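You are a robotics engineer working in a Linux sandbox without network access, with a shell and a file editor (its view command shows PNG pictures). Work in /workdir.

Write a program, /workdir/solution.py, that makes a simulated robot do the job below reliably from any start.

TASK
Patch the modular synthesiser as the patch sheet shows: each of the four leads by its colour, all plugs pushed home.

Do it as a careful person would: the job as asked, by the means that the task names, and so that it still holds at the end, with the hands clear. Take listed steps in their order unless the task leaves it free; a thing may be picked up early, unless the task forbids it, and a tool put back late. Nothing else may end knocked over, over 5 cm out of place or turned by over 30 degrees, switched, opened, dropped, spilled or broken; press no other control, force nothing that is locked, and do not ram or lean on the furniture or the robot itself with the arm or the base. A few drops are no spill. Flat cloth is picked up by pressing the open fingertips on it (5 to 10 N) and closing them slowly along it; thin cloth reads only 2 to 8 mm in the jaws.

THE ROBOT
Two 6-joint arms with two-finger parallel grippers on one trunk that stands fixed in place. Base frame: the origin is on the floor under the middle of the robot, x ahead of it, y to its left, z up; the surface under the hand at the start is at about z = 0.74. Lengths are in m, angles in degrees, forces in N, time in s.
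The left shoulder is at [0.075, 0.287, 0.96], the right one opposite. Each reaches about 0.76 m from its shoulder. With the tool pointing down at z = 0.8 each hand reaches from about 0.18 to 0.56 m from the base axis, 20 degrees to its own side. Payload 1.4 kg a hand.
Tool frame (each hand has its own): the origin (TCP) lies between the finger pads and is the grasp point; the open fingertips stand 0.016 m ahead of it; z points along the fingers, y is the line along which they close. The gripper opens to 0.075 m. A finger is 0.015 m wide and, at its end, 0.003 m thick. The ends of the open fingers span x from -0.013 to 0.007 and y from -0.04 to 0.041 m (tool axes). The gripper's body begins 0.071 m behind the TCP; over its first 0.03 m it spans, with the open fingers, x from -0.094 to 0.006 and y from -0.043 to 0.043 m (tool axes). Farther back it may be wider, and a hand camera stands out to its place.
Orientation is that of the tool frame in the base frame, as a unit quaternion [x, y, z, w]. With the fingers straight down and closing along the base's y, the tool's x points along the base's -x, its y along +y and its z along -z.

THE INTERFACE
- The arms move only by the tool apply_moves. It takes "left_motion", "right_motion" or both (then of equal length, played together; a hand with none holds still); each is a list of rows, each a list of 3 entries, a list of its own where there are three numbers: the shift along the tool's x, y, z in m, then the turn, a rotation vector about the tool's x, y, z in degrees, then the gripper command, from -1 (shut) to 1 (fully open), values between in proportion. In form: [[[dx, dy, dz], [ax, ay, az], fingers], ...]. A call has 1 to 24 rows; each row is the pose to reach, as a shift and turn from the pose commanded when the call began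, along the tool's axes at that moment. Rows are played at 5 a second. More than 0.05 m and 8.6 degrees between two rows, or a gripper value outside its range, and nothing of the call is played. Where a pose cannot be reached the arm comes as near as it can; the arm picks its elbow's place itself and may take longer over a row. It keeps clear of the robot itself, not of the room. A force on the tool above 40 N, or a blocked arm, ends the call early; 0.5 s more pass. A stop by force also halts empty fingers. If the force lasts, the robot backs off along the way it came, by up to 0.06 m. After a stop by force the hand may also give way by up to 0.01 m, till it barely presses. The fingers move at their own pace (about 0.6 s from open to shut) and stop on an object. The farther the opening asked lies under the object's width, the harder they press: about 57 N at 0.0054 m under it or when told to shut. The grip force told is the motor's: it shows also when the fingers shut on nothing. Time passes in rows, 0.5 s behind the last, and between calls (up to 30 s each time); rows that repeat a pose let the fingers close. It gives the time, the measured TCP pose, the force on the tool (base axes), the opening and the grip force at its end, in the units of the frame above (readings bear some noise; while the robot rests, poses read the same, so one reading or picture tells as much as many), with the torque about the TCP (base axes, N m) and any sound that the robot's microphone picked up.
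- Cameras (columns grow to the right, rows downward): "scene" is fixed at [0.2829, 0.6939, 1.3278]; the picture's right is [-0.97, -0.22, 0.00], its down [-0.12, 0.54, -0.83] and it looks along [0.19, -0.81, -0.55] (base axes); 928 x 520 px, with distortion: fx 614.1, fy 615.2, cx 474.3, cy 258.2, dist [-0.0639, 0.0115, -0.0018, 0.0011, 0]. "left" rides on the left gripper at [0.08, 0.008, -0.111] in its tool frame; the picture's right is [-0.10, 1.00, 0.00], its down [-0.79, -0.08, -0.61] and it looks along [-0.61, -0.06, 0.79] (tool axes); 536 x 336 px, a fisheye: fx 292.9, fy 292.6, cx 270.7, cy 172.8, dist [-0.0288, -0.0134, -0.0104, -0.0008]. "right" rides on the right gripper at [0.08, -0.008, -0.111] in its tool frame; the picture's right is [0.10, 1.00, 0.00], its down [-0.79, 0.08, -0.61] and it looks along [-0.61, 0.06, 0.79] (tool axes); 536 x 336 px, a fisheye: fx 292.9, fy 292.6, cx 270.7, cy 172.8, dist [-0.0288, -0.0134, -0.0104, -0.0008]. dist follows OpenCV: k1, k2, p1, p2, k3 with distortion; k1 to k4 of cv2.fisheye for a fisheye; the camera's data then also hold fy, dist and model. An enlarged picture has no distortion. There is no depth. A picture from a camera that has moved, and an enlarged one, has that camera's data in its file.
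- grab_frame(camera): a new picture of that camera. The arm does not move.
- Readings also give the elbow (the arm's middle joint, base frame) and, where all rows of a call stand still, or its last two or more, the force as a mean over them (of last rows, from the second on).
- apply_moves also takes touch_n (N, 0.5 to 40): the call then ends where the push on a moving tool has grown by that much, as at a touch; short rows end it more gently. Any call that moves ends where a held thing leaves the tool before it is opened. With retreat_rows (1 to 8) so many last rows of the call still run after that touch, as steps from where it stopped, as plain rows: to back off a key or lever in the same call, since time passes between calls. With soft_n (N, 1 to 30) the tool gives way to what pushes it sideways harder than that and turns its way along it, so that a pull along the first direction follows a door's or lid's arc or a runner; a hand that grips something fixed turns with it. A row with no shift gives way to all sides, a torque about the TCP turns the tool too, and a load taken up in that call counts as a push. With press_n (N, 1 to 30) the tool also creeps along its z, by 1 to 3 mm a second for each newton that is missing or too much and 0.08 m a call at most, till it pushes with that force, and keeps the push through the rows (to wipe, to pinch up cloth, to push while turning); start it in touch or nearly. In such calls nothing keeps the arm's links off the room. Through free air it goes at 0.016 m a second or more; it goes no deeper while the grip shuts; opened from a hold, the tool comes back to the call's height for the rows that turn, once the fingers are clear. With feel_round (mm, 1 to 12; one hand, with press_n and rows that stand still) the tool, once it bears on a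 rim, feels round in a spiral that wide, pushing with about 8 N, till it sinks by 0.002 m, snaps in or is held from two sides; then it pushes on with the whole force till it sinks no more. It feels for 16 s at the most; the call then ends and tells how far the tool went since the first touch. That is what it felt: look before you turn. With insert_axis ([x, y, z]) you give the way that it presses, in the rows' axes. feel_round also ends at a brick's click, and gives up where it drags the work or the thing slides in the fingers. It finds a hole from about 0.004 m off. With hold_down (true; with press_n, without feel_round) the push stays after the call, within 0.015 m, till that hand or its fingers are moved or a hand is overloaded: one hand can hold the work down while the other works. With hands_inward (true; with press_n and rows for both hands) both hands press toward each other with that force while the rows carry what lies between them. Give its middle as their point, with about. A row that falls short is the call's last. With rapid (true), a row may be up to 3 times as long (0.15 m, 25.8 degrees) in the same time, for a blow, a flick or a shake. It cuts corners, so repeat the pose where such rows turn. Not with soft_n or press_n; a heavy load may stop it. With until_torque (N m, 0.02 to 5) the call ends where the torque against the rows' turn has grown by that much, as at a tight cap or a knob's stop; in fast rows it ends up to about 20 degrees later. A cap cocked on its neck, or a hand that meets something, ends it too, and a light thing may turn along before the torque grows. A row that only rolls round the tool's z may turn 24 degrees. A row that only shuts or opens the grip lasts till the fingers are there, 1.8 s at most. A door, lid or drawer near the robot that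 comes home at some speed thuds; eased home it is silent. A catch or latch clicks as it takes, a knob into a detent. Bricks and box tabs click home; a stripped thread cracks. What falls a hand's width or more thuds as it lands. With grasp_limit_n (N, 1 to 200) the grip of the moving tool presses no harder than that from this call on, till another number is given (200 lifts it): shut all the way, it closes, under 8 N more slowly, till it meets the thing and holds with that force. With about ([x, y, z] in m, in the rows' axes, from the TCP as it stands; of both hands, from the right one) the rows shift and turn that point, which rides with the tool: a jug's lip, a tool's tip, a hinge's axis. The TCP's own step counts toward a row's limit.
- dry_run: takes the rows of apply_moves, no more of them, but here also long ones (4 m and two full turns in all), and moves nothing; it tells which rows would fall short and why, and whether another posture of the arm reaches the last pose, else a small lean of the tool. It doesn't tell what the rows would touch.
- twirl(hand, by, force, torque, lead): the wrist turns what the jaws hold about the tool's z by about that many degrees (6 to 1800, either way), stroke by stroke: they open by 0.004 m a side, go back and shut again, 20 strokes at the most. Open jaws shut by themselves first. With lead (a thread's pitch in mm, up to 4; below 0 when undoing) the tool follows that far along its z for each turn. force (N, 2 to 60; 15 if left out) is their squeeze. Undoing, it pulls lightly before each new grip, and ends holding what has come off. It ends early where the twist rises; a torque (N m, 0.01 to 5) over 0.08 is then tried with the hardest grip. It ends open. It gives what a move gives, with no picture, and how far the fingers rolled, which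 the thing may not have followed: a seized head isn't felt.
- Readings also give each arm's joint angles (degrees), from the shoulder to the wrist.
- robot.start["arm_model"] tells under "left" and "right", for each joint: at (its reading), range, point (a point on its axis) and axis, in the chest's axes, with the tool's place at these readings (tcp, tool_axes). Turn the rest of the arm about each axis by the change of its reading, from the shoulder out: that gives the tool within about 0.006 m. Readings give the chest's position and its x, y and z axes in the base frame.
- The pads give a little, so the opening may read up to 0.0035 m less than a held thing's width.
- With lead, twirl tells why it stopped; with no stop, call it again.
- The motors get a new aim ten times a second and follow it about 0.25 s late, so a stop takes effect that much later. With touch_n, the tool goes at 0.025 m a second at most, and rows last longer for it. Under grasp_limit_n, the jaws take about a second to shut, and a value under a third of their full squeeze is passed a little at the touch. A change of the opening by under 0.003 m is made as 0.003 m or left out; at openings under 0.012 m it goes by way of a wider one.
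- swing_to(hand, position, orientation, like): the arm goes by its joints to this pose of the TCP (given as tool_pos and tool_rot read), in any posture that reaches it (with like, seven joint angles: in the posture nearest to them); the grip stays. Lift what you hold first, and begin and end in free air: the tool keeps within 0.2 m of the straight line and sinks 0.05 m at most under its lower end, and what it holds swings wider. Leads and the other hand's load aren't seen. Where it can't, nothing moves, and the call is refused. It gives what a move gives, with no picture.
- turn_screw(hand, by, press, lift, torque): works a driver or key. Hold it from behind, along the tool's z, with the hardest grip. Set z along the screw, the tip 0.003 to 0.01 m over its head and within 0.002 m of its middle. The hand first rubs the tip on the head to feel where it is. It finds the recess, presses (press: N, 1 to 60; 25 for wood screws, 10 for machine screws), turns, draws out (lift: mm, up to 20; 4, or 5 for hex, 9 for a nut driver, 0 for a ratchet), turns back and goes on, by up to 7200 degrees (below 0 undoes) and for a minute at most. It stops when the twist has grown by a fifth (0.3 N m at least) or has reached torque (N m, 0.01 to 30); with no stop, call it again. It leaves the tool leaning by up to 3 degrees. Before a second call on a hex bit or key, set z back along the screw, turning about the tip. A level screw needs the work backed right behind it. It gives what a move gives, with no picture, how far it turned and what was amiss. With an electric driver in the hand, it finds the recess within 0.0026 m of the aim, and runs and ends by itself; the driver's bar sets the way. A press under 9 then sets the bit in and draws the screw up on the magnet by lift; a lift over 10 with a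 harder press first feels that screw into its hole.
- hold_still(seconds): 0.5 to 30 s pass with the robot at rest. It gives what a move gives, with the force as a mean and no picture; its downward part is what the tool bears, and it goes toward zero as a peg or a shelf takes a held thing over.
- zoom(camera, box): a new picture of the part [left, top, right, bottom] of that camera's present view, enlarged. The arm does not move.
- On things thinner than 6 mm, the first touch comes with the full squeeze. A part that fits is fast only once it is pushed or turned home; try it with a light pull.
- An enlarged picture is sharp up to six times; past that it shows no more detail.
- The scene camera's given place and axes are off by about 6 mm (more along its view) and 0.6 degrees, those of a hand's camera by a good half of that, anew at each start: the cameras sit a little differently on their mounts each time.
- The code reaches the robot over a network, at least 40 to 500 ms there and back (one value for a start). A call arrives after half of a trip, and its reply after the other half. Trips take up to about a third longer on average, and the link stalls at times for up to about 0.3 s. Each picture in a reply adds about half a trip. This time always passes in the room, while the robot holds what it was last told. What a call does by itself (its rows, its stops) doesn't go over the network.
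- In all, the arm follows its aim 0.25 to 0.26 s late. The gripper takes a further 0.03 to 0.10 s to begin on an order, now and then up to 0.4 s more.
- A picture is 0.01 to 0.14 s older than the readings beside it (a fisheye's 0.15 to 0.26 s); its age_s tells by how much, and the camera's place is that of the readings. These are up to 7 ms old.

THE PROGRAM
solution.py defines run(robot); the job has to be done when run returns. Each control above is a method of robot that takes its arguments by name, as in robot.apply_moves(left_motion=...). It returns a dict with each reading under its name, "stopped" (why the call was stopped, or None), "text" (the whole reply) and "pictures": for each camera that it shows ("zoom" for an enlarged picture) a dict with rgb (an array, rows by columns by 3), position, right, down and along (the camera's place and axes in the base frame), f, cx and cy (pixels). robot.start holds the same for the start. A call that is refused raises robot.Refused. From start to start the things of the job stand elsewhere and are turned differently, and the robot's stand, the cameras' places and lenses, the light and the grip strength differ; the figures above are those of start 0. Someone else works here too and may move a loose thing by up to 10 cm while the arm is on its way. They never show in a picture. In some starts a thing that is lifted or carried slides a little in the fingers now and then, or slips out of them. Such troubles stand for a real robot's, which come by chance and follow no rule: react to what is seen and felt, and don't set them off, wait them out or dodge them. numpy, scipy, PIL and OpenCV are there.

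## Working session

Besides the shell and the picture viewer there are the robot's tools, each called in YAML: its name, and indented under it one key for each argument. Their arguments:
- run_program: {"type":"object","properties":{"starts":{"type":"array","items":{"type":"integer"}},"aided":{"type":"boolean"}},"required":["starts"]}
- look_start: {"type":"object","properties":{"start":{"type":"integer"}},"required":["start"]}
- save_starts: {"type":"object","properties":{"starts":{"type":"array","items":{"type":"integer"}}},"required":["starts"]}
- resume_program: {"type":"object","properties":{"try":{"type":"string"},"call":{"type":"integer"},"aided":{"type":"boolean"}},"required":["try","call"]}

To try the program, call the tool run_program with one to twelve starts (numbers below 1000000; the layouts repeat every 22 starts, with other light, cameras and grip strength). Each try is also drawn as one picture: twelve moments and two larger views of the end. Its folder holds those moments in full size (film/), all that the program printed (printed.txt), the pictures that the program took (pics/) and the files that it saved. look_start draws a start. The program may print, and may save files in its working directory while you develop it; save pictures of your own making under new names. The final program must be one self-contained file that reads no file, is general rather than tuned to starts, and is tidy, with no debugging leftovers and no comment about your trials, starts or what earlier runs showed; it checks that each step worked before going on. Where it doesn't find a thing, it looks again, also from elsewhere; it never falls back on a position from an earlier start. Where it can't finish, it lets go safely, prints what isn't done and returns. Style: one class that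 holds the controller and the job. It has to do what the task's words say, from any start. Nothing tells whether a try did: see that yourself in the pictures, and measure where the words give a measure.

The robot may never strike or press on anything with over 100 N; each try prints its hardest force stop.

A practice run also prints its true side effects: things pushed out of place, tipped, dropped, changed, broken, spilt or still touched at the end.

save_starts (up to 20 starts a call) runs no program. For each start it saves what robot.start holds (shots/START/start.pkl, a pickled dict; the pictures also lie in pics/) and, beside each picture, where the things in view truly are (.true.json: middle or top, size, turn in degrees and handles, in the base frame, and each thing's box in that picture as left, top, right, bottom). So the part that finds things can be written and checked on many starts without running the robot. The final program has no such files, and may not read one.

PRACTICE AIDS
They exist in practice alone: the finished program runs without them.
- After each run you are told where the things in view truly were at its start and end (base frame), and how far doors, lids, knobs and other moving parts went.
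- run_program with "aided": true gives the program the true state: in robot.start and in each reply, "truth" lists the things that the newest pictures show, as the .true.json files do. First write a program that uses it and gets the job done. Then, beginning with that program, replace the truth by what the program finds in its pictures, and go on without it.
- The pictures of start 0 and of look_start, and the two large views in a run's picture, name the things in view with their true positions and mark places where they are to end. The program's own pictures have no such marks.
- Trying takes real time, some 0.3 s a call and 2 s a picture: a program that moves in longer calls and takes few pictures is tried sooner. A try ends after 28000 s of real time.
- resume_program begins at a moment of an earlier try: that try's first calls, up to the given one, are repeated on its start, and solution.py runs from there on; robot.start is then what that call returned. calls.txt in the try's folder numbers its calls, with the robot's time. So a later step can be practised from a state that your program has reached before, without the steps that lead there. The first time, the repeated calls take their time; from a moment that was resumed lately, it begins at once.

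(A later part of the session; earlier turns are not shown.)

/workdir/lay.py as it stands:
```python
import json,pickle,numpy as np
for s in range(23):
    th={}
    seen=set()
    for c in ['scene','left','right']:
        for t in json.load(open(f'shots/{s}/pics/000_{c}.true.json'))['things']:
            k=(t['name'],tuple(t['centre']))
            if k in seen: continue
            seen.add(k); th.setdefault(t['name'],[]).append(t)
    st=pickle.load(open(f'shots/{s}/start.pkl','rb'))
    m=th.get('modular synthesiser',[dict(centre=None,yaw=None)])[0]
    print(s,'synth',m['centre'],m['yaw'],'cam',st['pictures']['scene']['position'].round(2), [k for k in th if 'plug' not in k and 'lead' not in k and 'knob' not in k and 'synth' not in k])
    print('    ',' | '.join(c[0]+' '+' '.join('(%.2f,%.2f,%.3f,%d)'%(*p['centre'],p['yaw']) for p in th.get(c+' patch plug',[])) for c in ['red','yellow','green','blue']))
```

```bash
cd /workdir; cat > solution.py <<'E'
import numpy as np, pickle, os, sys, time
from scipy.spatial.transform import Rotation as Ro
def tool_R(yaw, pitch):
    return Ro.from_euler('z',yaw,degrees=True).as_matrix()@Ro.from_euler('y',-pitch,degrees=True).as_matrix()@np.diag([-1.,1,-1])
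class C:
    def __init__(s,robot):
        s.r=robot; s.last=robot.start
        s.cmd={h:(np.array(s.last[h+'_tool_pos']),Ro.from_quat(s.last[h+'_tool_rot']).as_matrix()) for h in('left','right')}
        s.g={'left':1,'right':1}
    def go(s,h,p,R,g=None,step=0.03,**kw):
        p0,R0=s.cmd[h]; p=np.array(p,float)
        if g is not None: s.g[h]=g
        d=R0.T@(p-p0); rv=Ro.from_matrix(R0.T@R).as_rotvec(degrees=True)
        n=int(max(2,np.ceil(np.linalg.norm(d)/step),np.ceil(np.linalg.norm(rv)/7)))
        rows=[[list(d*k/n),list(rv*k/n),s.g[h]] for k in range(1,n+1)]
        t=time.time()
        s.last=s.r.apply_moves(**{h+'_motion':rows},**kw)
        s.cmd[h]=(p,R)
        m=s.last
        print(h,'t',m['time'],'real %.1f'%(time.time()-t),'err',((np.array(m[h+'_tool_pos'])-p)*1000).round(1),(Ro.from_quat(m[h+'_tool_rot'])*Ro.from_matrix(R).inv()).as_rotvec(degrees=True).round(1),m[h+'_force'],m[h+'_width'],m['stopped'],list(m['pictures']))
        return m
def run(robot):
    print(os.getcwd(),os.listdir('.'),os.path.exists('/workdir/lay.py'),dir(robot))
    c=C(robot)
    t=time.time(); m=robot.zoom(camera='scene',box=[310,215,490,395]); print(time.time()-t,m['text'],{k:(v if k!='rgb' else v.shape) for k,v in m['pictures']['zoom'].items()})
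    m=robot.zoom(camera='scene',box=[390,405,470,470]); print({k:(v if k!='rgb' else v.shape) for k,v in m['pictures']['zoom'].items()})
    m=c.go('left',[0.40,0.22,0.90],tool_R(0,0))
    print(m['text']); print(m.keys()); print(m.get('truth'))
    m=c.go('right',[0.50,-0.03,0.90],tool_R(0,10))
    t=time.time(); m=robot.grab_frame(camera='right'); print(time.time()-t)
    m=robot.zoom(camera='right',box=[0,0,536,336]); print({k:(v if k!='rgb' else v.shape) for k,v in m['pictures']['zoom'].items()})
    m=robot.zoom(camera='right',box=[170,80,370,240]); print({k:(v if k!='rgb' else v.shape) for k,v in m['pictures']['zoom'].items()})
    print(robot.dry_run(right_motion=[[[0,0,0.02],[0,0,0],1],[[-0.3,0,0.02],[0,0,0],1]])['text'])
    for dx in (0.001,0.002,0.003,0.004,0.005,0.004,0.003,0.002):
        c.go('right',[0.50+dx,-0.03,0.90],tool_R(0,10))
E
```

```text
(no output)
```

run_program:
  starts: [0]
  aided: true

```text
start 0: the program ran to its end; ended at 13 s after 16 calls; force stops 0; side effects: none; picture: runs/003_start0/film.png
truly, at the start (base frame, m): red synthesiser lead middle [0.455, 0.061, 0.743]; red patch plug middle [0.366, 0.03, 0.745], turned -57.0 degrees; red patch plug middle [0.39, -0.007, 0.745], turned -58.0 degrees; yellow synthesiser lead middle [0.523, -0.347, 0.743]; yellow patch plug middle [0.456, -0.281, 0.745], turned -121.0 degrees; yellow patch plug middle [0.433, -0.319, 0.745], turned -121.0 degrees; green synthesiser lead middle [0.534, 0.27, 0.743]; green patch plug middle [0.443, 0.244, 0.745], turned -60.0 degrees; green patch plug middle [0.465, 0.206, 0.745], turned -60.0 degrees; blue synthesiser lead middle [0.403, -0.079, 0.743]; blue patch plug middle [0.324, -0.027, 0.745], turned -110.0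 degrees; blue patch plug middle [0.309, -0.069, 0.745], turned -110.0 degrees; amplifier knob middle [0.564, -0.133, 0.805], turned to -0.0 degrees (shut -135.0, open 135.0); envelope knob middle [0.567, -0.073, 0.805], turned to -0.0 degrees (shut -135.0, open 135.0); wave knob middle [0.57, -0.013, 0.805], turned to -0.0 degrees (shut -135.0, open 135.0); modular synthesiser middle [0.548, -0.012, 0.77], turned -93.0 degrees
truly, at the end (base frame, m): red synthesiser lead middle [0.455, 0.061, 0.743]; red patch plug middle [0.366, 0.03, 0.745], turned -57.0 degrees; red patch plug middle [0.39, -0.007, 0.745], turned -58.0 degrees; yellow synthesiser lead middle [0.523, -0.347, 0.743]; yellow patch plug middle [0.456, -0.281, 0.745], turned -121.0 degrees; yellow patch plug middle [0.433, -0.319, 0.745], turned -121.0 degrees; green synthesiser lead middle [0.534, 0.27, 0.743]; green patch plug middle [0.443, 0.244, 0.745], turned -60.0 degrees; green patch plug middle [0.465, 0.206, 0.745], turned -60.0 degrees; blue synthesiser lead middle [0.403, -0.079, 0.743]; blue patch plug middle [0.324, -0.027, 0.745], turned -110.0 degrees; blue patch plug middle [0.309, -0.069, 0.745], turned -110.0 degrees; envelope knob middle [0.567, -0.073, 0.805], turned to -0.0 degrees (shut -135.0, open 135.0); wave knob middle [0.57, -0.013, 0.805], turned to -0.0 degrees (shut -135.0, open 135.0); modular synthesiser middle [0.548, -0.012, 0.77], turned -93.0 degrees; amplifier knob middle [0.564, -0.133, 0.805], turned to -0.0 degrees (shut -135.0, open 135.0)
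truly, parts that move: amplifier knob turns from -135 (shut) to 135 (open) degrees: -0 at the start, -0 to -0 on the way, -0 at the end; envelope knob turns from -135 (shut) to 135 (open) degrees: -0 at the start, -0 to -0 on the way, -0 at the end; wave knob turns from -135 (shut) to 135 (open) degrees: -0 at the start, -0 to -0 on the way, -0 at the end; oscillator knob turns from -135 (shut) to 135 (open) degrees: -0 at the start, -0 to -0 on the way, -0 at the end; filter knob turns from -135 (shut) to 135 (open) degrees: -0 at the start, -0 to -0 on the way, -0 at the end
0.751]}, {'name': 'blue patch plug', 'centre': [0.309, -0.069, 0.745], 'size': [0.011, 0.011, 0.048], 'yaw': -110.0, 'tilt': 90, 'foot_top_z': [0.74, 0.751]}, {'name': 'oscillator knob', 'centre': [0.576, 0.106, 0.805], 'handles': [[0.576, 0.106, 0.808]], 'moves': 'turns', 'axis': [0.0, 0.0, -1.0], 'pivot': [0.576, 0.106, 0.798], 'now': -0.0, 'shut_open': [-135.0, 135.0]}, {'name': 'filter knob', 'centre': [0.573, 0.047, 0.805], 'handles': [[0.573, 0.047, 0.808]], 'moves': 'turns', 'axis': [0.0, 0.0, -1.0], 'pivot': [0.573, 0.047, 0.798], 'now': -0.0, 'shut_open': [-135.0, 135.0]}, {'name': 'wave knob', 'centre': [0.57, -0.013, 0.805], 'handles': [[0.57, -0.013, 0.808]], 'moves': 'turns', 'axis': [0.0, 0.0, -1.0], 'pivot': [0.57, -0.013, 0.798], 'now': -0.0, 'shut_open': [-135.0, 135.0]}, {'name': 'modular synthesiser', 'centre': [0.548, -0.012, 0.77], 'size': [0.328, 0.138, 0.06], 'yaw': -93.0, 'tilt': 0, 'foot_top_z': [0.74, 0.8]}]
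right t 4.7 real 1.3 err [-18.9  -8.9   3.5] [ 0.1  1.1 -0.2] [-2.7, -1.2, -1.1] 0.0751 None []
0.5816757678985596
{'position': array([ 0.3846, -0.0454,  1.0007]), 'right': array([-0.0921,  0.9957, -0.013 ]), 'down': array([0.6797, 0.0723, 0.7299]), 'along': array([ 0.7276,  0.0584, -0.6834]), 'f': 125.0, 'cx': 267.8, 'cy': 267.8, 'age_s': 0.168, 'rgb': (536, 536, 3)}
{'position': array([ 0.3846, -0.0454,  1.0007]), 'right': array([-0.0921,  0.9957, -0.0129]), 'down': array([0.6797, 0.0723, 0.73  ]), 'along': array([ 0.7277,  0.0585, -0.6834]), 'f': 721.3, 'cx': 269.8, 'cy': 303.9, 'age_s': 0.18, 'rgb': (536, 536, 3)}
right hand would fall short: row 2 (row 2: joint 4 at its end (1 is at the shoulder); short by 0.295 m and 0.0 degrees; no clear posture reaches the last pose from here)
right t 6.3 real 0.6 err [-16.3  -7.1   7.4] [ 0.7  0.  -0.3] [-0.1, 0.6, 0.6] 0.0751 None []
right t 7.4 real 0.6 err [-16.8  -7.3   6.4] [ 0.7  0.  -0.1] [-0.2, 0.6, -0.6] 0.0751 None []
right t 8.4 real 0.5 err [-18.   -8.    5.5] [ 0.6  0.1 -0.1] [-0.1, 0.4, 0.2] 0.0751 None []
right t 9.4 real 0.5 err [-18.5  -8.2   6. ] [ 0.6  0.  -0.1] [-0.5, 0.3, 0.4] 0.0751 None []
right t 10.4 real 0.5 err [-19.   -8.1   6.4] [ 0.7 -0.1 -0.1] [0.0, 0.3, 0.3] 0.0751 None []
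right t 11.4 real 0.8 err [-18.3  -7.6   6.4] [ 0.7 -0.1 -0.1] [-0.1, 0.4, -0.9] 0.0751 None []
right t 12.4 real 0.5 err [-17.3  -7.6   6.4] [ 0.7 -0.1  0.1] [-0.6, 0.5, 0.8] 0.0751 None []
right t 13.4 real 0.5 err [-19.8  -9.9   1.8] [ 0.2  0.7 -0.1] [3.3, 1.5, 0.1] 0.0751 None []
```

```bash
cd /workdir; ls runs/003_start0 runs/003_start0/*/; cut -c1-700 runs/003_start0/printed.txt | head -50; cat runs/003_start0/calls.txt | cut -c1-200
```

```text
runs/003_start0:
calls.txt
film
film.png
pics
printed.txt
solution.py

runs/003_start0/film/:
00_0s.png
01_0s.png
02_5s.png
03_5s.png
04_5s.png
05_5s.png
06_10s.png
07_10s.png
08_10s.png
09_10s.png
10_13s.png
11_13s.png

runs/003_start0/pics/:
000_left.json
000_left.png
000_right.json
000_right.png
000_scene.json
000_scene.png
001_zoom.json
001_zoom.png
002_zoom.json
002_zoom.png
005_right.json
005_right.png
006_zoom.json
006_zoom.png
008_zoom.json
008_zoom.png
/workdir/runs/003_start0 ['.link', 'solution.py', 'printed.txt', 'pics'] True ['Refused', '__class__', '__copy__', '__deepcopy__', '__delattr__', '__dict__', '__dir__', '__doc__', '__eq__', '__firstlineno__', '__format__', '__ge__', '__getattr__', '__getattribute__', '__getstate__', '__gt__', '__hash__', '__init__', '__init_subclass__', '__le__', '__lt__', '__module__', '__ne__', '__new__', '__reduce__', '__reduce_ex__', '__repr__', '__setattr__', '__sizeof__', '__static_attributes__', '__str__', '__subclasshook__', '__weakref__', '_answer', '_n', 'start']
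0.883552074432373 2.86 times; it has an f, cx and cy of its own {'position': array([0.2829, 0.6939, 1.3278]), 'right': array([-0.9745, -0.2243,  0.    ]), 'down': array([-0.1235,  0.5365, -0.8348]), 'along': array([ 0.1872, -0.8135, -0.5506]), 'f': 1756.4, 'cx': 678.7, 'cy': 123.7, 'age_s': 0.074, 'rgb': (518, 928, 3)}
{'position': array([0.2829, 0.6939, 1.3278]), 'right': array([-0.9745, -0.2243,  0.    ]), 'down': array([-0.1235,  0.5365, -0.8348]), 'along': array([ 0.1872, -0.8135, -0.5506]), 'f': 4783.7, 'cx': 813.0, 'cy': -1147.1, 'age_s': 0.077, 'rgb': (518, 928, 3)}
left t 2.5 real 1.3 err [-2.1  0.6  1.3] [0.1 0.  0. ] [-3.9, 0.7, -0.5] 0.0751 None []
time: 2.5
left_tool_pos: [0.3979, 0.2206, 0.9013]
left_tool_rot: [0.0, 1.0, 0.001, 0.0]
left_force: [-3.9, 0.7, -0.5]
left_ft_torque: [0.01, 0.02, 0.05]
left_width: 0.0751
left_finger_force: 0.0
left_joint angles: [11.8, 27.9, 0.0, 87.8, 64.4, 90.1, 11.8]
left_elbow: [0.2002, 0.2711, 1.1932]
right_tool_pos: [0.3088, -0.1282, 0.9809]
right_tool_rot: [-0.001, 1.0, -0.002, 0.002]
right_force: [-0.2, -0.7, -0.3]
right_ft_torque: [-0.03, 0.0, 0.0]
right_width: 0.0751
right_finger_force: 0.1
right_joint angles: [30.6, 14.7, 0.0, 87.7, 77.5, 90.2, 30.5]
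right_elbow: [0.1352, -0.256, 1.215]
left joints allow a turn about the tool's z of: [130.0, -110.0]
chest position: [0.0, 0.0, 0.96]
chest axes: [[1.0, 0.0, 0.0], [0.0, 1.0, 0.0], [0.0, 0.0, 1.0]]
dict_keys(['stopped', 'text', 'time', 'left_tool_pos', 'left_tool_rot', 'left_force', 'left_ft_torque', 'left_width', 'left_finger_force', 'left_joint angles', 'left_elbow', 'right_tool_pos', 'right_tool_rot', 'right_force', 'right_ft_torque', 'right_width', 'right_finger_force', 'right_joint angles', 'right_elbow', "left joints allow a turn about the tool's z of", 'chest position', 'chest axes', 'truth', 'pictures'])
[{'name': 'red synthesiser lead', 'centre': [0.455, 0.061, 0.743], 'corners': [[0.41, 0.006, 0.745], [0.505, 0.075, 0.742], [0.481, 0.105, 0.742], [0.386, 0.043, 0.745]], 'top_z': 0.745}, {'name': 'red patch plug', 'centre': [0.366, 0.03, 0.745], 'size': [0.011, 0.011, 0.048], 'yaw': -57.0, 'tilt': 90, 'foot_top_z': [0.74, 0.751]}, {'name': 'red patch plug', 'centre': [0.39, -0.007, 0.745], 'size': [0.011, 0.011, 0.048], 'yaw': -58.0, 'tilt': 90, 'foot_top_z': [0.74, 0.751]}, {'name': 'yellow synthesiser lead', 'centre': [0.523, -0.347, 0.743], 'corners': [[0.56, -0.388, 0.742], [0.577, -0.359, 0.742], [0.476, -0.293, 0.745], [0.454, -0.331, 0.745]], 'top_z': 0.745}, {'name': 'yellow patch p
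right t 4.7 real 1.3 err [-18.9  -8.9   3.5] [ 0.1  1.1 -0.2] [-2.7, -1.2, -1.1] 0.0751 None []
0.5816757678985596
{'position': array([ 0.3846, -0.0454,  1.0007]), 'right': array([-0.0921,  0.9957, -0.013 ]), 'down': array([0.6797, 0.0723, 0.7299]), 'along': array([ 0.7276,  0.0584, -0.6834]), 'f': 125.0, 'cx': 267.8, 'cy': 267.8, 'age_s': 0.168, 'rgb': (536, 536, 3)}
{'position': array([ 0.3846, -0.0454,  1.0007]), 'right': array([-0.0921,  0.9957, -0.0129]), 'down': array([0.6797, 0.0723, 0.73  ]), 'along': array([ 0.7277,  0.0585, -0.6834]), 'f': 721.3, 'cx': 269.8, 'cy': 303.9, 'age_s': 0.18, 'rgb': (536, 536, 3)}
right hand would fall short: row 2 (row 2: joint 4 at its end (1 is at the shoulder); short by 0.295 m and 0.0 degrees; no clear posture reaches the last pose from here)
right t 6.3 real 0.6 err [-16.3  -7.1   7.4] [ 0.7  0.  -0.3] [-0.1, 0.6, 0.6] 0.0751 None []
right t 7.4 real 0.6 err [-16.8  -7.3   6.4] [ 0.7  0.  -0.1] [-0.2, 0.6, -0.6] 0.0751 None []
right t 8.4 real 0.5 err [-18.   -8.    5.5] [ 0.6  0.1 -0.1] [-0.1, 0.4, 0.2] 0.0751 None []
right t 9.4 real 0.5 err [-18.5  -8.2   6. ] [ 0.6  0.  -0.1] [-0.5, 0.3, 0.4] 0.0751 None []
right t 10.4 real 0.5 err [-19.   -8.1   6.4] [ 0.7 -0.1 -0.1] [0.0, 0.3, 0.3] 0.0751 None []
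right t 11.4 real 0.8 err [-18.3  -7.6   6.4] [ 0.7 -0.1 -0.1] [-0.1, 0.4, -0.9] 0.0751 None []
right t 12.4 real 0.5 err [-17.3  -7.6   6.4] [ 0.7 -0.1  0.1] [-0.6, 0.5, 0.8] 0.0751 None []
right t 13.4 real 0.5 err [-19.8  -9.9   1.8] [ 0.2  0.7 -0.1] [3.3, 1.5, 0.1] 0.0751 None []
1 0.1 s zoom
2 0.2 s zoom
3 2.5 s apply_moves
4 4.7 s apply_moves
5 4.8 s grab_frame
6 5.0 s zoom
7 5.2 s zoom
8 5.3 s dry_run
9 6.3 s apply_moves
10 7.4 s apply_moves
11 8.4 s apply_moves
12 9.4 s apply_moves
13 10.4 s apply_moves
14 11.4 s apply_moves
15 12.4 s apply_moves
16 13.4 s apply_moves
```

View /workdir/runs/003_start0/pics/001_zoom.png

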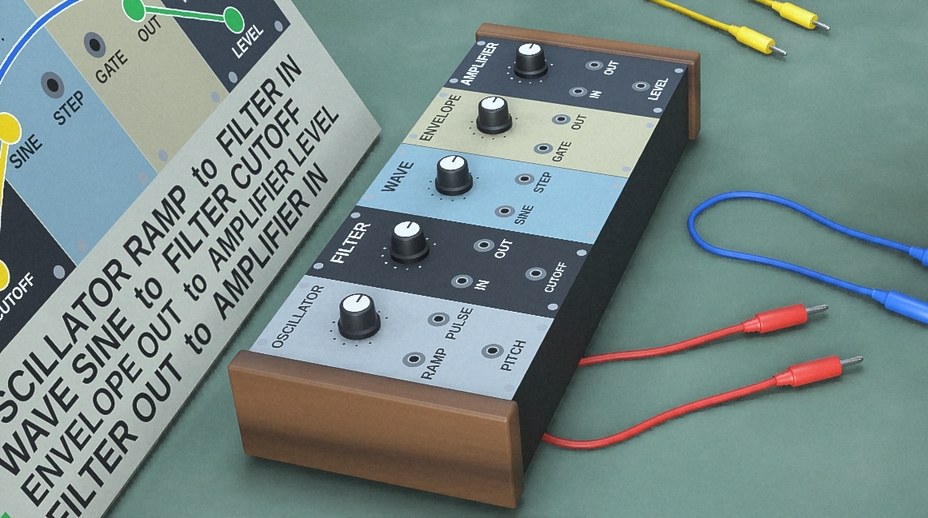

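View /workdir/runs/003_start0/pics/002_zoom.png

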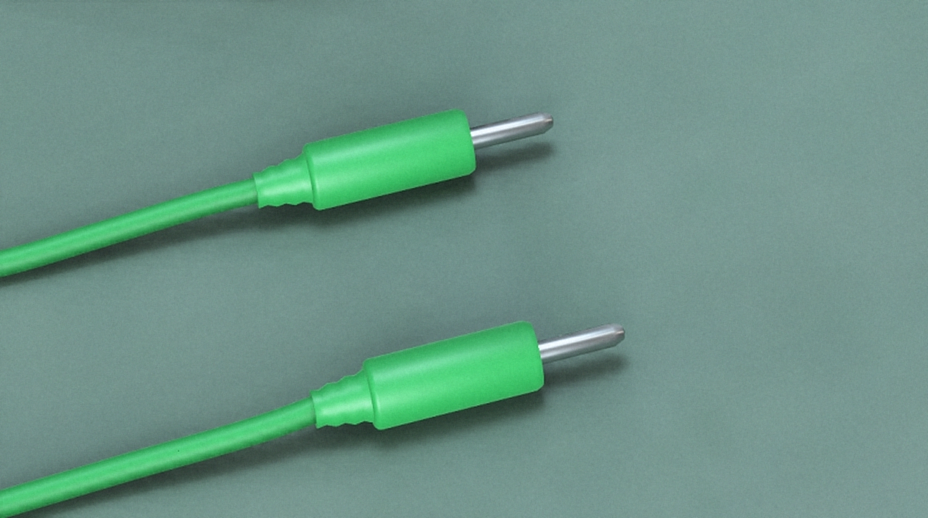

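View /workdir/runs/003_start0/pics/005_right.png

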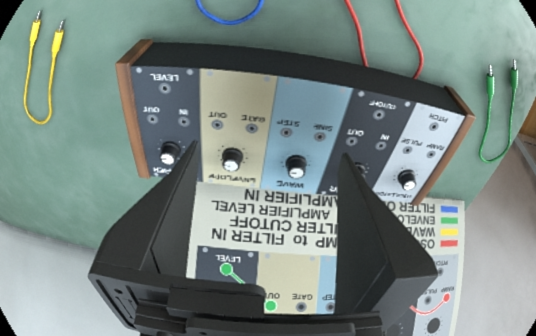

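View /workdir/runs/003_start0/pics/008_zoom.png

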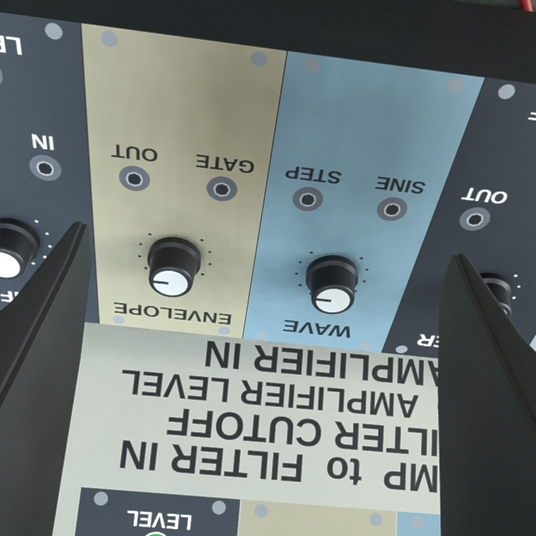

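```bash
cd /workdir; sed -n '/right t 4.7/q;p' runs/003_start0/printed.txt >/dev/null; cat > kin.py <<'E'
import numpy as np, pickle
from scipy.spatial.transform import Rotation as Ro
def tool_R(yaw, pitch, roll=0):
    return Ro.from_euler('z',yaw,degrees=True).as_matrix()@Ro.from_euler('y',-pitch,degrees=True).as_matrix()@np.diag([-1.,1,-1])@Ro.from_euler('z',roll,degrees=True).as_matrix()
def rot(a,t):
    K=np.array([[0,-a[2],a[1]],[a[2],0,-a[0]],[-a[1],a[0],0]]);return np.eye(3)+np.sin(t)*K+(1-np.cos(t))*K@K
class Kin:
    def __init__(s,m,chest=(0,0,0.96)):
        idx=[0,1,3,4,5,6]
        s.at=np.radians(np.array(m['at'])[idx]); s.rng=np.radians(np.array(m['range'])[idx])
        s.P=np.array(m['point'])[idx]+chest; s.A=np.array(m['axis'])[idx]; s.A/=np.linalg.norm(s.A,axis=1)[:,None]
        s.tcp=np.array(m['tcp'])+chest; s.R=np.array(m['tool_axes']).T
    def fk(s,q):
        R=np.eye(3);t=np.zeros(3);P=[];A=[]
        for i in range(6):
            P.append(R@s.P[i]+t);A.append(R@s.A[i])
            r=rot(s.A[i],q[i]-s.at[i]); t=t+R@(s.P[i]-r@s.P[i]); R=R@r
        return R@s.tcp+t,R@s.R,np.array(P),np.array(A)
    def ik(s,p,R,q=None,it=60):
        q=s.at.copy() if q is None else q.copy()
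        for _ in range(it):
            pp,RR,P,A=s.fk(q)
            e=np.r_[p-pp,0.2*Ro.from_matrix(R@RR.T).as_rotvec()]
            if np.linalg.norm(e)<1e-4: break
            J=np.vstack([np.cross(A,pp-P).T,0.2*A.T])
            dq=J.T@np.linalg.solve(J@J.T+1e-4*np.eye(6),e)
            dq*=min(1,0.4/np.abs(dq).max())
            q=np.clip(q+dq,s.rng[:,0],s.rng[:,1])
        return q,np.linalg.norm(e)
if __name__=='__main__':
    st=pickle.load(open('shots/0/start.pkl','rb'))
    k=Kin(st['arm_model']['left'])
    print(k.fk(np.radians([11.8, 27.9, 87.8, 64.4, 90.1, 11.8]))[:2])
    kr=Kin(st['arm_model']['right'])
    q,e=kr.ik(np.array([0.5,-0.03,0.9]),tool_R(0,10));print(np.degrees(q),e)
    for z,yaw,pitch in [(0.755,0,0),(0.755,0,-30),(0.755,-30,-30),(0.755,-60,-30),(0.755,-90,-30),(0.755,90,-30),(0.82,0,0),(0.82,0,30),(0.82,0,45),(0.82,0,60),(0.82,-30,60)]:
        print('z',z,'yaw',yaw,'pitch',pitch)
        for y in (0.3,0.2,0.1,0,-0.1,-0.2):
            row=''
            for x in np.arange(0.2,0.66,0.025):
                q,e=k.ik(np.array([x,y,z]),tool_R(yaw,pitch),it=30)
                row+=' %3d'%np.degrees(q[2]) if e<1e-3 else '   .'
            print('%5.2f'%y,row)
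E
python3 kin.py
```

```text
(array([0.39772255, 0.22057987, 0.90090442]), array([[-1.00000137e+00, -9.72546954e-05, -1.41915168e-03],
       [-1.09737876e-04,  1.00000770e+00,  2.14210167e-03],
       [ 1.51538586e-03,  2.14063825e-03, -1.00000838e+00]]))
[30.70129794 75.24228246  2.         88.         95.07307449 30.32191933] 0.012288088334517687
z 0.755 yaw 0 pitch 0
 0.30  155 150 144 138 131 125 118 111 103  95  86  76  65  50  21   .   .   .   .
 0.20  150 144 139 133 127 120 114 107  99  91  82  71  59  42   .   .   .   .   .
 0.10  134 130 125 120 114 108 101  94  86  78  68  55  37   .   .   .   .   .   .
 0.00  113 109 104  99  94  87  80  72  63  51  33   .   .   .   .   .   .   .   .
-0.10   84  79  74  68  61  52  40   .   .   .   .   .   .   .   .   .   .   .   .
-0.20   24   .   .   .   .   .   .   .   .   .   .   .   .   .   .   .   .   .   .
z 0.755 yaw 0 pitch -30
 0.30  128 121 114 107  99  90  81  70  57   .   .   .   .   .   .   .   .   .   .
 0.20  124 117 110 103  95  86  76  65  51   .   .   .   .   .   .   .   .   .   .
 0.10  111 104  98  90  82  72  61  47   .   .   .   .   .   .   .   .   .   .   .
 0.00   90  84  76  67  57  42   .   .   .   .   .   .   .   .   .   .   .   .   .
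-0.10   56  46  29   .   .   .   .   .   .   .   .   .   .   .   .   .   .   .   .
-0.20    .   .   .   .   .   .   .   .   .   .   .   .   .   .   .   .   .   .   .
z 0.755 yaw -30 pitch -30
 0.30  131 124 117 110 103  95  86  77  65  51   .   .   .   .   .   .   .   .   .
 0.20  119 113 107 100  92  84  75  64  50   .   .   .   .   .   .   .   .   .   .
 0.10  100  95  88  81  72  62  50   .   .   .   .   .   .   .   .   .   .   .   .
 0.00   72  65  56  44   .   .   .   .   .   .   .   .   .   .   .   .   .   .   .
-0.10    .   .   .   .   .   .   .   .   .   .   .   .   .   .   .   .   .   .   .
-0.20    .   .   .   .   .   .   .   .   .   .   .   .   .   .   .   .   .   .   .
z 0.755 yaw -60 pitch -30
 0.30  138 133 127 121 114 107 100  92  84  74  62  47   .   .   .   .   .   .   .
 0.20  121 116 111 105  99  92  85  76  66  54   .   .   .   .   .   .   .   .   .
 0.10   98  93  87  81  74  66  56  43   .   .   .   .   .   .   .   .   .   .   .
 0.00   63  56  47   .   .   .   .   .   .   .   .   .   .   .   .   .   .   .   .
-0.10    .   .   .   .   .   .   .   .   .   .   .   .   .   .   .   .   .   .   .
-0.20    .   .   .   .   .   .   .   .   .   .   .   .   .   .   .   .   .   .   .
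z 0.755 yaw -90 pitch -30
 0.30  150 146 141 136 131 125 119 113 106  99  91  83  73  61  46   .   .   .   .
 0.20  129 126 122 117 113 108 102  96  89  81  72  62  49  26   .   .   .   .   .
 0.10  103 100  96  92  87  82  75  68  59  48  30   .   .   .   .   .   .   .   .
 0.00   67  63  58  52  44   .   .   .   .   .   .   .   .   .   .   .   .   .   .
-0.10    .   .   .   .   .   .   .   .   .   .   .   .   .   .   .   .   .   .   .
-0.20    .   .   .   .   .   .   .   .   .   .   .   .   .   .   .   .   .   .   .
z 0.755 yaw 90 pitch -30
 0.30  150 146 141 136 131 125 119 113 106  99  91  83  73  61  46   .   .   .   .
 0.20  165 159 153 148 142 136 129 123 116 108 101  92  83  73  61  44   .   .   .
 0.10    .   . 155 149 143 137 130 124 117 110 102  94  85  74  62  47   .   .   .
 0.00    .   .   .   .   .   .   .   .   .   .  95  86  77  66  52  29   .   .   .
-0.10    .   .   .   .   .   .   .   .   .   .   .   .   .   .   .   .   .   .   .
-0.20    .   .   .   .   .   .   .   .   .   .   .   .   .   .   .   .   .   .   .
z 0.82 yaw 0 pitch 0
 0.30  150 144 139 133 127 121 114 107  99  91  82  72  60  43   .   .   .   .   .
 0.20  144 139 134 129 123 116 110 103  95  87  78  67  54  33   .   .   .   .   .
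 0.10  130 126 121 116 110 104  98  90  82  73  63  49  25   .   .   .   .   .   .
 0.00  109 105 100  95  90  83  76  68  58  44  13   .   .   .   .   .   .   .   .
-0.10   80  75  70  64  56  46  30   .   .   .   .   .   .   .   .   .   .   .   .
-0.20    .   .   .   .   .   .   .   .   .   .   .   .   .   .   .   .   .   .   .
z 0.82 yaw 0 pitch 30
 0.30  172 169 165 161 156 151 146 140 134 128 122 115 108 100  92  83  73  61  45
 0.20  164 162 158 155 150 146 141 135 130 124 118 111 104  96  88  79  68  56  37
 0.10  146 144 142 139 135 131 127 122 117 112 106  99  92  84  75  65  52  31   .
 0.00  123 121 119 117 114 110 106 102  97  91  85  78  70  60  47  25   .   .   .
-0.10   94  92  90  88  85  81  77  72  66  58  49  35   .   .   .   .   .   .   .
-0.20   49  47  43  38  30   .   .   .   .   .   .   .   .   .   .   .   .   .   .
z 0.82 yaw 0 pitch 45
 0.30    .   .   .   . 171 166 161 155 150 144 138 132 126 119 112 104  96  88  78
 0.20  172 171 170 167 164 159 155 150 145 139 134 128 122 115 108 101  93  84  74
 0.10  151 151 150 148 146 143 140 136 131 127 121 116 110 103  96  89  80  71  59
 0.00  127 127 126 125 123 121 118 115 111 107 102  96  90  83  76  67  56  41   .
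-0.10   98  98  97  96  95  93  90  86  82  78  72  66  58  47  31   .   .   .   .
-0.20   55  55  55  53  51  47  42  35  19   .   .   .   .   .   .   .   .   .   .
z 0.82 yaw 0 pitch 60
 0.30    .   .   .   .   .   . 174 169 163 157 151 145 139 133 126 120 113 105  97
 0.20    .   .   .   .   . 172 167 163 158 152 147 141 135 129 123 116 109 101  93
 0.10  153 156 157 157 156 153 150 147 143 139 134 129 123 118 112 105  98  90  82
 0.00  128 130 131 132 131 130 128 125 122 119 115 110 105  99  93  86  79  70  59
-0.10   99 101 102 103 103 102 100  98  95  92  88  83  77  71  63  54  41   .   .
-0.20   57  60  62  63  63  62  60  57  53  48  40  28   .   .   .   .   .   .   .
z 0.82 yaw -30 pitch 60
 0.30    .   .   .   .   . 171 166 161 156 150 144 138 132 126 119 112 105  97  89
 0.20    .   .   .   .   .   . 169 164 158 152 147 140 134 128 121 114 107  99  90
 0.10    .   .   . 172 168 164 160 155 150 145 140 134 128 122 115 108 101  93  84
 0.00  155 154 153 152 149 146 143 139 135 130 125 120 115 109 102  95  87  79  69
-0.10  130 130 129 128 126 124 121 117 114 110 105 100  94  88  81  73  64  52  35
-0.20  102 102 101 100  98  96  93  89  86  81  76  70  62  54  42  13   .   .   .
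```

```bash
cd /workdir; cat > dev.py <<'E'
import numpy as np, pickle, os, sys, time
from scipy.spatial.transform import Rotation as Ro
from kin import *
np.set_printoptions(suppress=True,linewidth=200)
def proj(pic,P):
    P=np.atleast_2d(P)-pic['position']
    c=P@np.array([pic['right'],pic['down'],pic['along']]).T
    x=c[:,0]/c[:,2];y=c[:,1]/c[:,2];r=np.hypot(x,y)+1e-12
    d=pic.get('dist')
    if pic.get('model')=='fisheye':
        t=np.arctan2(np.hypot(c[:,0],c[:,1]),c[:,2]);td=t*(1+d[0]*t**2+d[1]*t**4+d[2]*t**6+d[3]*t**8);rr=np.hypot(c[:,0],c[:,1])+1e-12;x=c[:,0]/rr*td;y=c[:,1]/rr*td
    elif d is not None:
        k=1+d[0]*r**2+d[1]*r**4;x,y=x*k+2*d[2]*x*y+d[3]*(r*r+2*x*x),y*k+d[2]*(r*r+2*y*y)+2*d[3]*x*y
    return np.c_[pic['cx']+pic['f']*x,pic['cy']+pic.get('fy',pic['f'])*y]
class C:
    def __init__(s,robot):
        s.r=robot; s.last=robot.start
        s.cmd={h:s.pose(h) for h in('left','right')}
        s.g={'left':1,'right':1}
        s.scene=robot.start['pictures'].get('scene')
    def pose(s,h): return (np.array(s.last[h+'_tool_pos']),Ro.from_quat(s.last[h+'_tool_rot']).as_matrix())
    def go(s,h,p=None,R=None,g=None,step=0.03,hold=0,nmin=2,quiet=False,**kw):
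        p0,R0=s.cmd[h]; p=p0 if p is None else np.array(p,float); R=R0 if R is None else R
        if g is not None: s.g[h]=g
        d=R0.T@(p-p0); rv=Ro.from_matrix(R0.T@R).as_rotvec(degrees=True)
        n=int(max(nmin,np.ceil(np.linalg.norm(d)/step),np.ceil(np.linalg.norm(rv)/7)))
        rows=[[list(d*k/n),list(rv*k/n),s.g[h]] for k in range(1,n+1)]
        rows+=[rows[-1]]*hold
        t=time.time()
        m=s.last=s.r.apply_moves(**{h+'_motion':rows},**kw)
        s.cmd[h]=(p,R)
        if not quiet: print(h,'t',m['time'],'real %.1f'%(time.time()-t),'pos',m[h+'_tool_pos'],'err',((np.array(m[h+'_tool_pos'])-p)*1000).round(1),(Ro.from_quat(m[h+'_tool_rot'])*Ro.from_matrix(R).inv()).as_rotvec(degrees=True).round(1),'F',m[h+'_force'],'w',m[h+'_width'],m[h+'_finger_force'],m['stopped'],s.extra(m))
        return m
    def extra(s,m):
        return [l for l in m['text'].split('\n') if not l.startswith(('time','left_','right_','chest','left joints','right joints'))]
    def szoom(s,P,half=0.06):
        u=proj(s.scene,np.array(P))[0]; d=np.linalg.norm(np.array(P)-s.scene['position']); r=half*s.scene['f']/d
        return s.r.zoom(camera='scene',box=[int(u[0]-r),int(u[1]-r),int(u[0]+r),int(u[1]+r)])
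    def plugs(s,m,col):
        return [t for t in m['truth'] if t['name']==col+' patch plug']
E
cat > solution.py <<'E'
import sys; sys.path.insert(0,'/workdir')
from dev import *
def run(robot):
    c=C(robot)
    if c.scene['position'][2]>1.6:
        c.go('right',[0.25,-0.42,1.0]); c.go('left',[0.25,0.3,1.0])
        c.szoom([0.544,-0.087,0.8],0.14)
        for y in(-0.17,-0.087,0): c.szoom([0.544,y,0.8],0.085)
        c.szoom([0.72,-0.087,0.88],0.2)
        c.szoom([0.28,0.1,0.745],0.03)
        p=np.array([0.3,0.2,0.85]);R=tool_R(0,50)
        c.go('left',[0.45,0.1,0.9],R)
        p=np.array([0.45,0.1,0.9])
        for ax in range(3):
            for d in (1,2,3,4,5,6,5,4,3,2,1,0):
                q=p.copy();q[ax]+=d*0.001; c.go('left',q,nmin=1)
        return
    pl=c.plugs(robot.start,'green')[0]; P=np.array(pl['centre']); yaw=pl['yaw']+90
    R=tool_R(yaw,-38)
    G=np.array([-0.008,0,0.012])
    c.go('left',P+[0,0,0.12]-R@G,R,g=0)
    robot.grab_frame(camera='left')
    c.go('left',P+[0,0,0.03]-R@G,R,g=0)
    robot.grab_frame(camera='left')
    robot.zoom(camera='left',box=[220,90,340,210])
    c.szoom(P+[0.04,0,0.05],0.09)
    for z in (0.015,0.01,0.005,0.002,0,-0.002,-0.004,-0.006):
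        c.go('left',P+[0,0,z]-R@G,R,g=0,hold=1)
    robot.zoom(camera='left',box=[220,90,340,210])
    c.szoom(P+[0.04,0,0.05],0.09)
    c.go('left',P+[0,0,-0.003]-R@G,R,g=-1,hold=3)
    robot.zoom(camera='left',box=[220,90,340,210])
    c.szoom(P,0.04)
    c.go('left',P+[0,0,0.06]-R@G,R)
    robot.zoom(camera='left',box=[220,90,340,210])
    m=c.szoom(P+[0,0,0.06],0.04); print(c.plugs(m,'green'))
    R=tool_R(0,52)
    c.go('left',[0.42,0.2,0.9],R)
    m=robot.grab_frame(camera='scene'); print(c.plugs(m,'green'))
    robot.grab_frame(camera='left')
    robot.zoom(camera='left',box=[220,90,340,210])
    c.go('left',[0.42,0.2,1.1],R)
    m=robot.grab_frame(camera='scene'); print(c.plugs(m,'green'))
    robot.hold_still(seconds=2)
    m=robot.grab_frame(camera='scene'); print(c.plugs(m,'green'))
E
cat > mont.py <<'E'
import sys,glob
from PIL import Image, ImageDraw
def mont(files,out,cols=3,w=520):
    ims=[Image.open(f).convert('RGB') for f in files]
    ims=[i.resize((w,int(i.height*w/i.width)),Image.LANCZOS) for i in ims]
    rows=[ims[i:i+cols] for i in range(0,len(ims),cols)]
    H=sum(max(i.height for i in r) for r in rows)
    o=Image.new('RGB',(w*cols,H));y=0;k=0;d=ImageDraw.Draw(o)
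    for r in rows:
        for j,i in enumerate(r):
            o.paste(i,(j*w,y)); d.text((j*w+3,y+3),files[k].split('/')[-1][:-4],fill=(255,0,255));k+=1
        y+=max(i.height for i in r)
    o.save(out)
if __name__=='__main__':
    run=sys.argv[1]; cols=int(sys.argv[2]); w=int(sys.argv[3])
    d=sorted(glob.glob(f'/workdir/runs/{run}*'))[-1]
    fs=[]
    for a in sys.argv[4:]:
        if '-' in a:
            lo,hi=map(int,a.split('-')); fs+=[f for f in sorted(glob.glob(d+'/pics/*.png'),key=lambda f:int(f.split('/')[-1].split('_')[0])) if lo<=int(f.split('/')[-1].split('_')[0])<=hi]
        elif a.isdigit(): fs+=sorted(glob.glob(d+'/pics/%03d_*.png'%int(a)))
        else: fs+=sorted(glob.glob(d+'/'+a))
    mont(fs,'/workdir/view/m.png',cols,w); print(len(fs))
E
```

```text
(no output)
```

run_program:
  starts: [9,3]
  aided: true

```text
start 9: the program crashed; ended at 6 s after 7 calls; force stops 0; side effects: none; picture: runs/004_start9/film.png
truly, at the start (base frame, m): red synthesiser lead middle [0.436, -0.03, 0.743]; red patch plug middle [0.344, -0.049, 0.745], turned -65.0 degrees; red patch plug middle [0.362, -0.088, 0.745], turned -65.0 degrees; yellow synthesiser lead middle [0.418, -0.26, 0.743]; yellow patch plug middle [0.332, -0.22, 0.745], turned -101.0 degrees; yellow patch plug middle [0.323, -0.264, 0.745], turned -101.0 degrees; green synthesiser lead middle [0.377, 0.083, 0.743]; green patch plug middle [0.283, 0.096, 0.745], turned -84.0 degrees; green patch plug middle [0.288, 0.053, 0.745], turned -84.0 degrees; blue synthesiser lead middle [0.472, -0.159, 0.743]; blue patch plug middle [0.382, -0.132, 0.745], turned -93.0 degrees; blue patch plug middle [0.379, -0.176, 0.745], turned -93.0 degrees; amplifier knob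 middle [0.563, -0.208, 0.805], turned to -0.0 degrees (shut -135.0, open 135.0); envelope knob middle [0.564, -0.148, 0.805], turned to -0.0 degrees (shut -135.0, open 135.0); wave knob middle [0.566, -0.088, 0.805], turned to -0.0 degrees (shut -135.0, open 135.0); modular synthesiser middle [0.544, -0.087, 0.77], turned -92.0 degrees
truly, at the end (base frame, m): red synthesiser lead middle [0.436, -0.03, 0.743]; red patch plug middle [0.344, -0.049, 0.745], turned -65.0 degrees; red patch plug middle [0.362, -0.088, 0.745], turned -65.0 degrees; yellow synthesiser lead middle [0.418, -0.26, 0.743]; yellow patch plug middle [0.332, -0.22, 0.745], turned -101.0 degrees; yellow patch plug middle [0.323, -0.264, 0.745], turned -101.0 degrees; green synthesiser lead middle [0.377, 0.083, 0.743]; green patch plug middle [0.283, 0.096, 0.745], turned -84.0 degrees; green patch plug middle [0.288, 0.053, 0.745], turned -84.0 degrees; blue synthesiser lead middle [0.472, -0.159, 0.743]; blue patch plug middle [0.382, -0.132, 0.745], turned -93.0 degrees; blue patch plug middle [0.379, -0.176, 0.745], turned -93.0 degrees; amplifier knob middle [0.563, -0.208, 0.805], turned to -0.0 degrees (shut -135.0, open 135.0)
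truly, parts that move: amplifier knob turns from -135 (shut) to 135 (open) degrees: -0 at the start, -0 to -0 on the way, -0 at the end; envelope knob turns from -135 (shut) to 135 (open) degrees: -0 at the start, -0 to -0 on the way, -0 at the end; wave knob turns from -135 (shut) to 135 (open) degrees: -0 at the start, -0 to -0 on the way, -0 at the end; oscillator knob turns from -135 (shut) to 135 (open) degrees: -0 at the start, -0 to -0 on the way, -0 at the end; filter knob turns from -135 (shut) to 135 (open) degrees: -0 at the start, -0 to -0 on the way, -0 at the end
right t 1.8 real 1.1 pos [0.2511, -0.4199, 0.9998] err [ 1.1  0.1 -0.2] [-0.5  0.1 -0.1] F [1.1, -1.0, -0.3] w 0.075 0.1 None []
left t 4.3 real 1.4 pos [0.2505, 0.3012, 0.9986] err [ 0.5  1.2 -1.4] [0.5 0.2 0.1] F [1.2, -0.4, 1.3] w 0.075 0.1 None []
Traceback (most recent call last):
  File "solution.py", line 9, in run
    c.szoom([0.72,-0.087,0.88],0.2)
    ~~~~~~~^^^^^^^^^^^^^^^^^^^^^^^^
  File "/workdir/dev.py", line 38, in szoom
    return s.r.zoom(camera='scene',box=[int(u[0]-r),int(u[1]-r),int(u[0]+r),int(u[1]+r)])
           ~~~~~~~~^^^^^^^^^^^^^^^^^^^^^^^^^^^^^^^^^^^^^^^^^^^^^^^^^^^^^^^^^^^^^^^^^^^^^^
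Refused: -5 is not a number from 0 to 520

start 3: the program ran to its end; ended at 31 s after 30 calls; force stops 0; side effects: ms green lead a is still touched; picture: runs/004_start3/film.png
truly, at the start (base frame, m): red synthesiser lead middle [0.376, 0.058, 0.743]; red patch plug middle [0.305, 0.12, 0.745], turned -118.0 degrees; red patch plug middle [0.284, 0.081, 0.745], turned -118.0 degrees; yellow synthesiser lead middle [0.483, -0.211, 0.743]; yellow patch plug middle [0.389, -0.222, 0.745], turned -69.0 degrees; yellow patch plug middle [0.405, -0.263, 0.745], turned -69.0 degrees; green synthesiser lead middle [0.361, 0.276, 0.743]; green patch plug middle [0.268, 0.268, 0.745], turned -71.0 degrees; green patch plug middle [0.282, 0.226, 0.745], turned -71.0 degrees; blue synthesiser lead middle [0.476, -0.046, 0.743]; blue patch plug middle [0.386, -0.073, 0.745], turned -60.0 degrees; blue patch plug middle [0.408, -0.111, 0.745], turned -60.0 degrees; oscillator knob middle [0.565, 0.096, 0.805], turned to 0.0 degrees (shut -135.0, open 135.0); filter knob middle [0.562, 0.036, 0.805], turned to 0.0 degrees (shut -135.0, open 135.0); wave knob middle [0.559, -0.023, 0.805], turned to 0.0 degrees (shut -135.0, open 135.0); modular synthesiser middle [0.537, -0.022, 0.77], turned -93.0 degrees
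truly, at the end (base frame, m): red synthesiser lead middle [0.376, 0.058, 0.743]; red patch plug middle [0.305, 0.12, 0.745], turned -118.0 degrees; red patch plug middle [0.284, 0.081, 0.745], turned -118.0 degrees; yellow synthesiser lead middle [0.483, -0.211, 0.743]; yellow patch plug middle [0.389, -0.222, 0.745], turned -69.0 degrees; yellow patch plug middle [0.405, -0.263, 0.745], turned -69.0 degrees; green synthesiser lead middle [0.47, 0.162, 1.078]; green patch plug middle [0.425, 0.198, 1.109], turned -87.0 degrees; green patch plug middle [0.452, 0.16, 0.934], turned -28.0 degrees; blue synthesiser lead middle [0.476, -0.046, 0.743]; blue patch plug middle [0.386, -0.073, 0.745], turned -60.0 degrees; blue patch plug middle [0.408, -0.111, 0.745], turned -60.0 degrees; oscillator knob middle [0.565, 0.096, 0.805], turned to 0.0 degrees (shut -135.0, open 135.0); filter knob middle [0.562, 0.036, 0.805], turned to 0.0 degrees (shut -135.0, open 135.0); wave knob middle [0.559, -0.023, 0.805], turned to 0.0 degrees (shut -135.0, open 135.0); modular synthesiser middle [0.537, -0.022, 0.77], turned -93.0 degrees
truly, parts that move: oscillator knob turns from -135 (shut) to 135 (open) degrees: 0 at the start, 0 to 0 on the way, 0 at the end; filter knob turns from -135 (shut) to 135 (open) degrees: 0 at the start, 0 to 0 on the way, 0 at the end; wave knob turns from -135 (shut) to 135 (open) degrees: 0 at the start, 0 to 0 on the way, 0 at the end
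, 0.7] w 0.0379 0.1 None []
left t 8.8 real 0.7 pos [0.268, 0.2683, 0.7657] err [-1.  -0.1  1.3] [-0.1  0.2  0.1] F [0.6, 0.9, 1.1] w 0.0379 0.0 None []
left t 10.2 real 0.7 pos [0.2681, 0.268, 0.7657] err [-0.9 -0.4  4.3] [-0.1  0.4  0.1] F [-0.2, 0.6, 2.4] w 0.0379 0.1 None []
left t 11.5 real 0.8 pos [0.2682, 0.2683, 0.7656] err [-0.8 -0.1  6.2] [-0.2  0.5  0.2] F [-0.9, 1.0, 2.8] w 0.0379 0.0 None []
left t 12.8 real 0.9 pos [0.2682, 0.2684, 0.7656] err [-0.8  0.   8.2] [-0.1  0.5  0.3] F [0.3, -0.8, 3.7] w 0.0379 0.1 None []
left t 14.2 real 0.7 pos [0.2682, 0.2683, 0.7656] err [-0.8 -0.1 10.2] [-0.2  0.8  0.2] F [0.5, 1.0, 4.6] w 0.0379 0.1 None []
left t 15.5 real 0.7 pos [0.2683, 0.2684, 0.7656] err [-0.7  0.  12.2] [-0.2  0.9  0.1] F [0.8, 1.1, 5.6] w 0.0379 0.1 None []
left t 18.0 real 1.7 pos [0.2698, 0.2651, 0.7653] err [ 0.8 -3.3  8.9] [-0.9  0.6  1. ] F [1.6, -0.5, 3.3] w 0.0096 55.0 None []
left t 20.0 real 2.0 pos [0.2713, 0.2683, 0.8176] err [ 2.3 -0.1 -1.8] [-0.   0.   0.4] F [0.0, -0.9, -1.1] w 0.0096 55.2 None []
[{'name': 'green patch plug', 'centre': [0.27, 0.269, 0.797], 'size': [0.011, 0.011, 0.048], 'yaw': -71.0, 'tilt': 89, 'foot_top_z': [0.791, 0.803]}, {'name': 'green patch plug', 'centre': [0.282, 0.224, 0.745], 'size': [0.011, 0.011, 0.048], 'yaw': -70.0, 'tilt': 89, 'foot_top_z': [0.738, 0.752]}]
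left t 24.3 real 5.7 pos [0.4194, 0.2015, 0.8977] err [-0.6  1.5 -2.3] [-0.1  0.4  0.5] F [-0.9, 0.4, 0.4] w 0.0096 55.3 None []
[{'name': 'green patch plug', 'centre': [0.428, 0.198, 0.907], 'size': [0.011, 0.011, 0.048], 'yaw': -87.0, 'tilt': 1, 'foot_top_z': [0.882, 0.931]}, {'name': 'green patch plug', 'centre': [0.44, 0.174, 0.763], 'size': [0.011, 0.011, 0.048], 'yaw': -42.0, 'tilt': 20, 'foot_top_z': [0.738, 0.787]}]
left t 27.5 real 3.7 pos [0.4181, 0.2015, 1.0992] err [-1.9  1.5 -0.8] [0.1 0.2 0.2] F [-2.1, 1.1, -1.8] w 0.0096 55.0 None []
[{'name': 'green patch plug', 'centre': [0.424, 0.198, 1.108], 'size': [0.011, 0.011, 0.048], 'yaw': -87.0, 'tilt': 1, 'foot_top_z': [1.084, 1.133]}, {'name': 'green patch plug', 'centre': [0.45, 0.157, 0.939], 'size': [0.011, 0.011, 0.048], 'yaw': -30.0, 'tilt': 10, 'foot_top_z': [0.914, 0.963]}]
[{'name': 'green patch plug', 'centre': [0.425, 0.198, 1.109], 'size': [0.011, 0.011, 0.048], 'yaw': -87.0, 'tilt': 1, 'foot_top_z': [1.085, 1.133]}, {'name': 'green patch plug', 'centre': [0.452, 0.16, 0.934], 'size': [0.011, 0.011, 0.048], 'yaw': -28.0, 'tilt': 9, 'foot_top_z': [0.91, 0.959]}]
```

```bash
cd /workdir; head -8 runs/004_start3/printed.txt; python3 mont.py 004_start3 4 480 1-40
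```

```text
left t 2.0 real 1.1 pos [0.2694, 0.2684, 0.8818] err [0.4 0.  2.4] [-0.  -0.3  0.3] F [-2.4, -0.6, 0.0] w 0.0379 0.1 None []
left t 3.8 real 0.9 pos [0.2686, 0.2689, 0.7895] err [-0.4  0.5  0.1] [-0.2  0.2  0. ] F [-1.1, 0.0, 1.3] w 0.0379 0.1 None []
left t 6.2 real 0.8 pos [0.2681, 0.2683, 0.7757] err [-0.9 -0.1  1.3] [-0.2  0.1  0. ] F [-0.5, 0.4, 0.2] w 0.0379 0.1 None []
left t 7.5 real 0.9 pos [0.2683, 0.2678, 0.7695] err [-0.7 -0.6  0.1] [-0.2  0.2  0. ] F [0.0, -0.8, 0.7] w 0.0379 0.1 None []
left t 8.8 real 0.7 pos [0.268, 0.2683, 0.7657] err [-1.  -0.1  1.3] [-0.1  0.2  0.1] F [0.6, 0.9, 1.1] w 0.0379 0.0 None []
left t 10.2 real 0.7 pos [0.2681, 0.268, 0.7657] err [-0.9 -0.4  4.3] [-0.1  0.4  0.1] F [-0.2, 0.6, 2.4] w 0.0379 0.1 None []
left t 11.5 real 0.8 pos [0.2682, 0.2683, 0.7656] err [-0.8 -0.1  6.2] [-0.2  0.5  0.2] F [-0.9, 1.0, 2.8] w 0.0379 0.0 None []
left t 12.8 real 0.9 pos [0.2682, 0.2684, 0.7656] err [-0.8  0.   8.2] [-0.1  0.5  0.3] F [0.3, -0.8, 3.7] w 0.0379 0.1 None []
15
```

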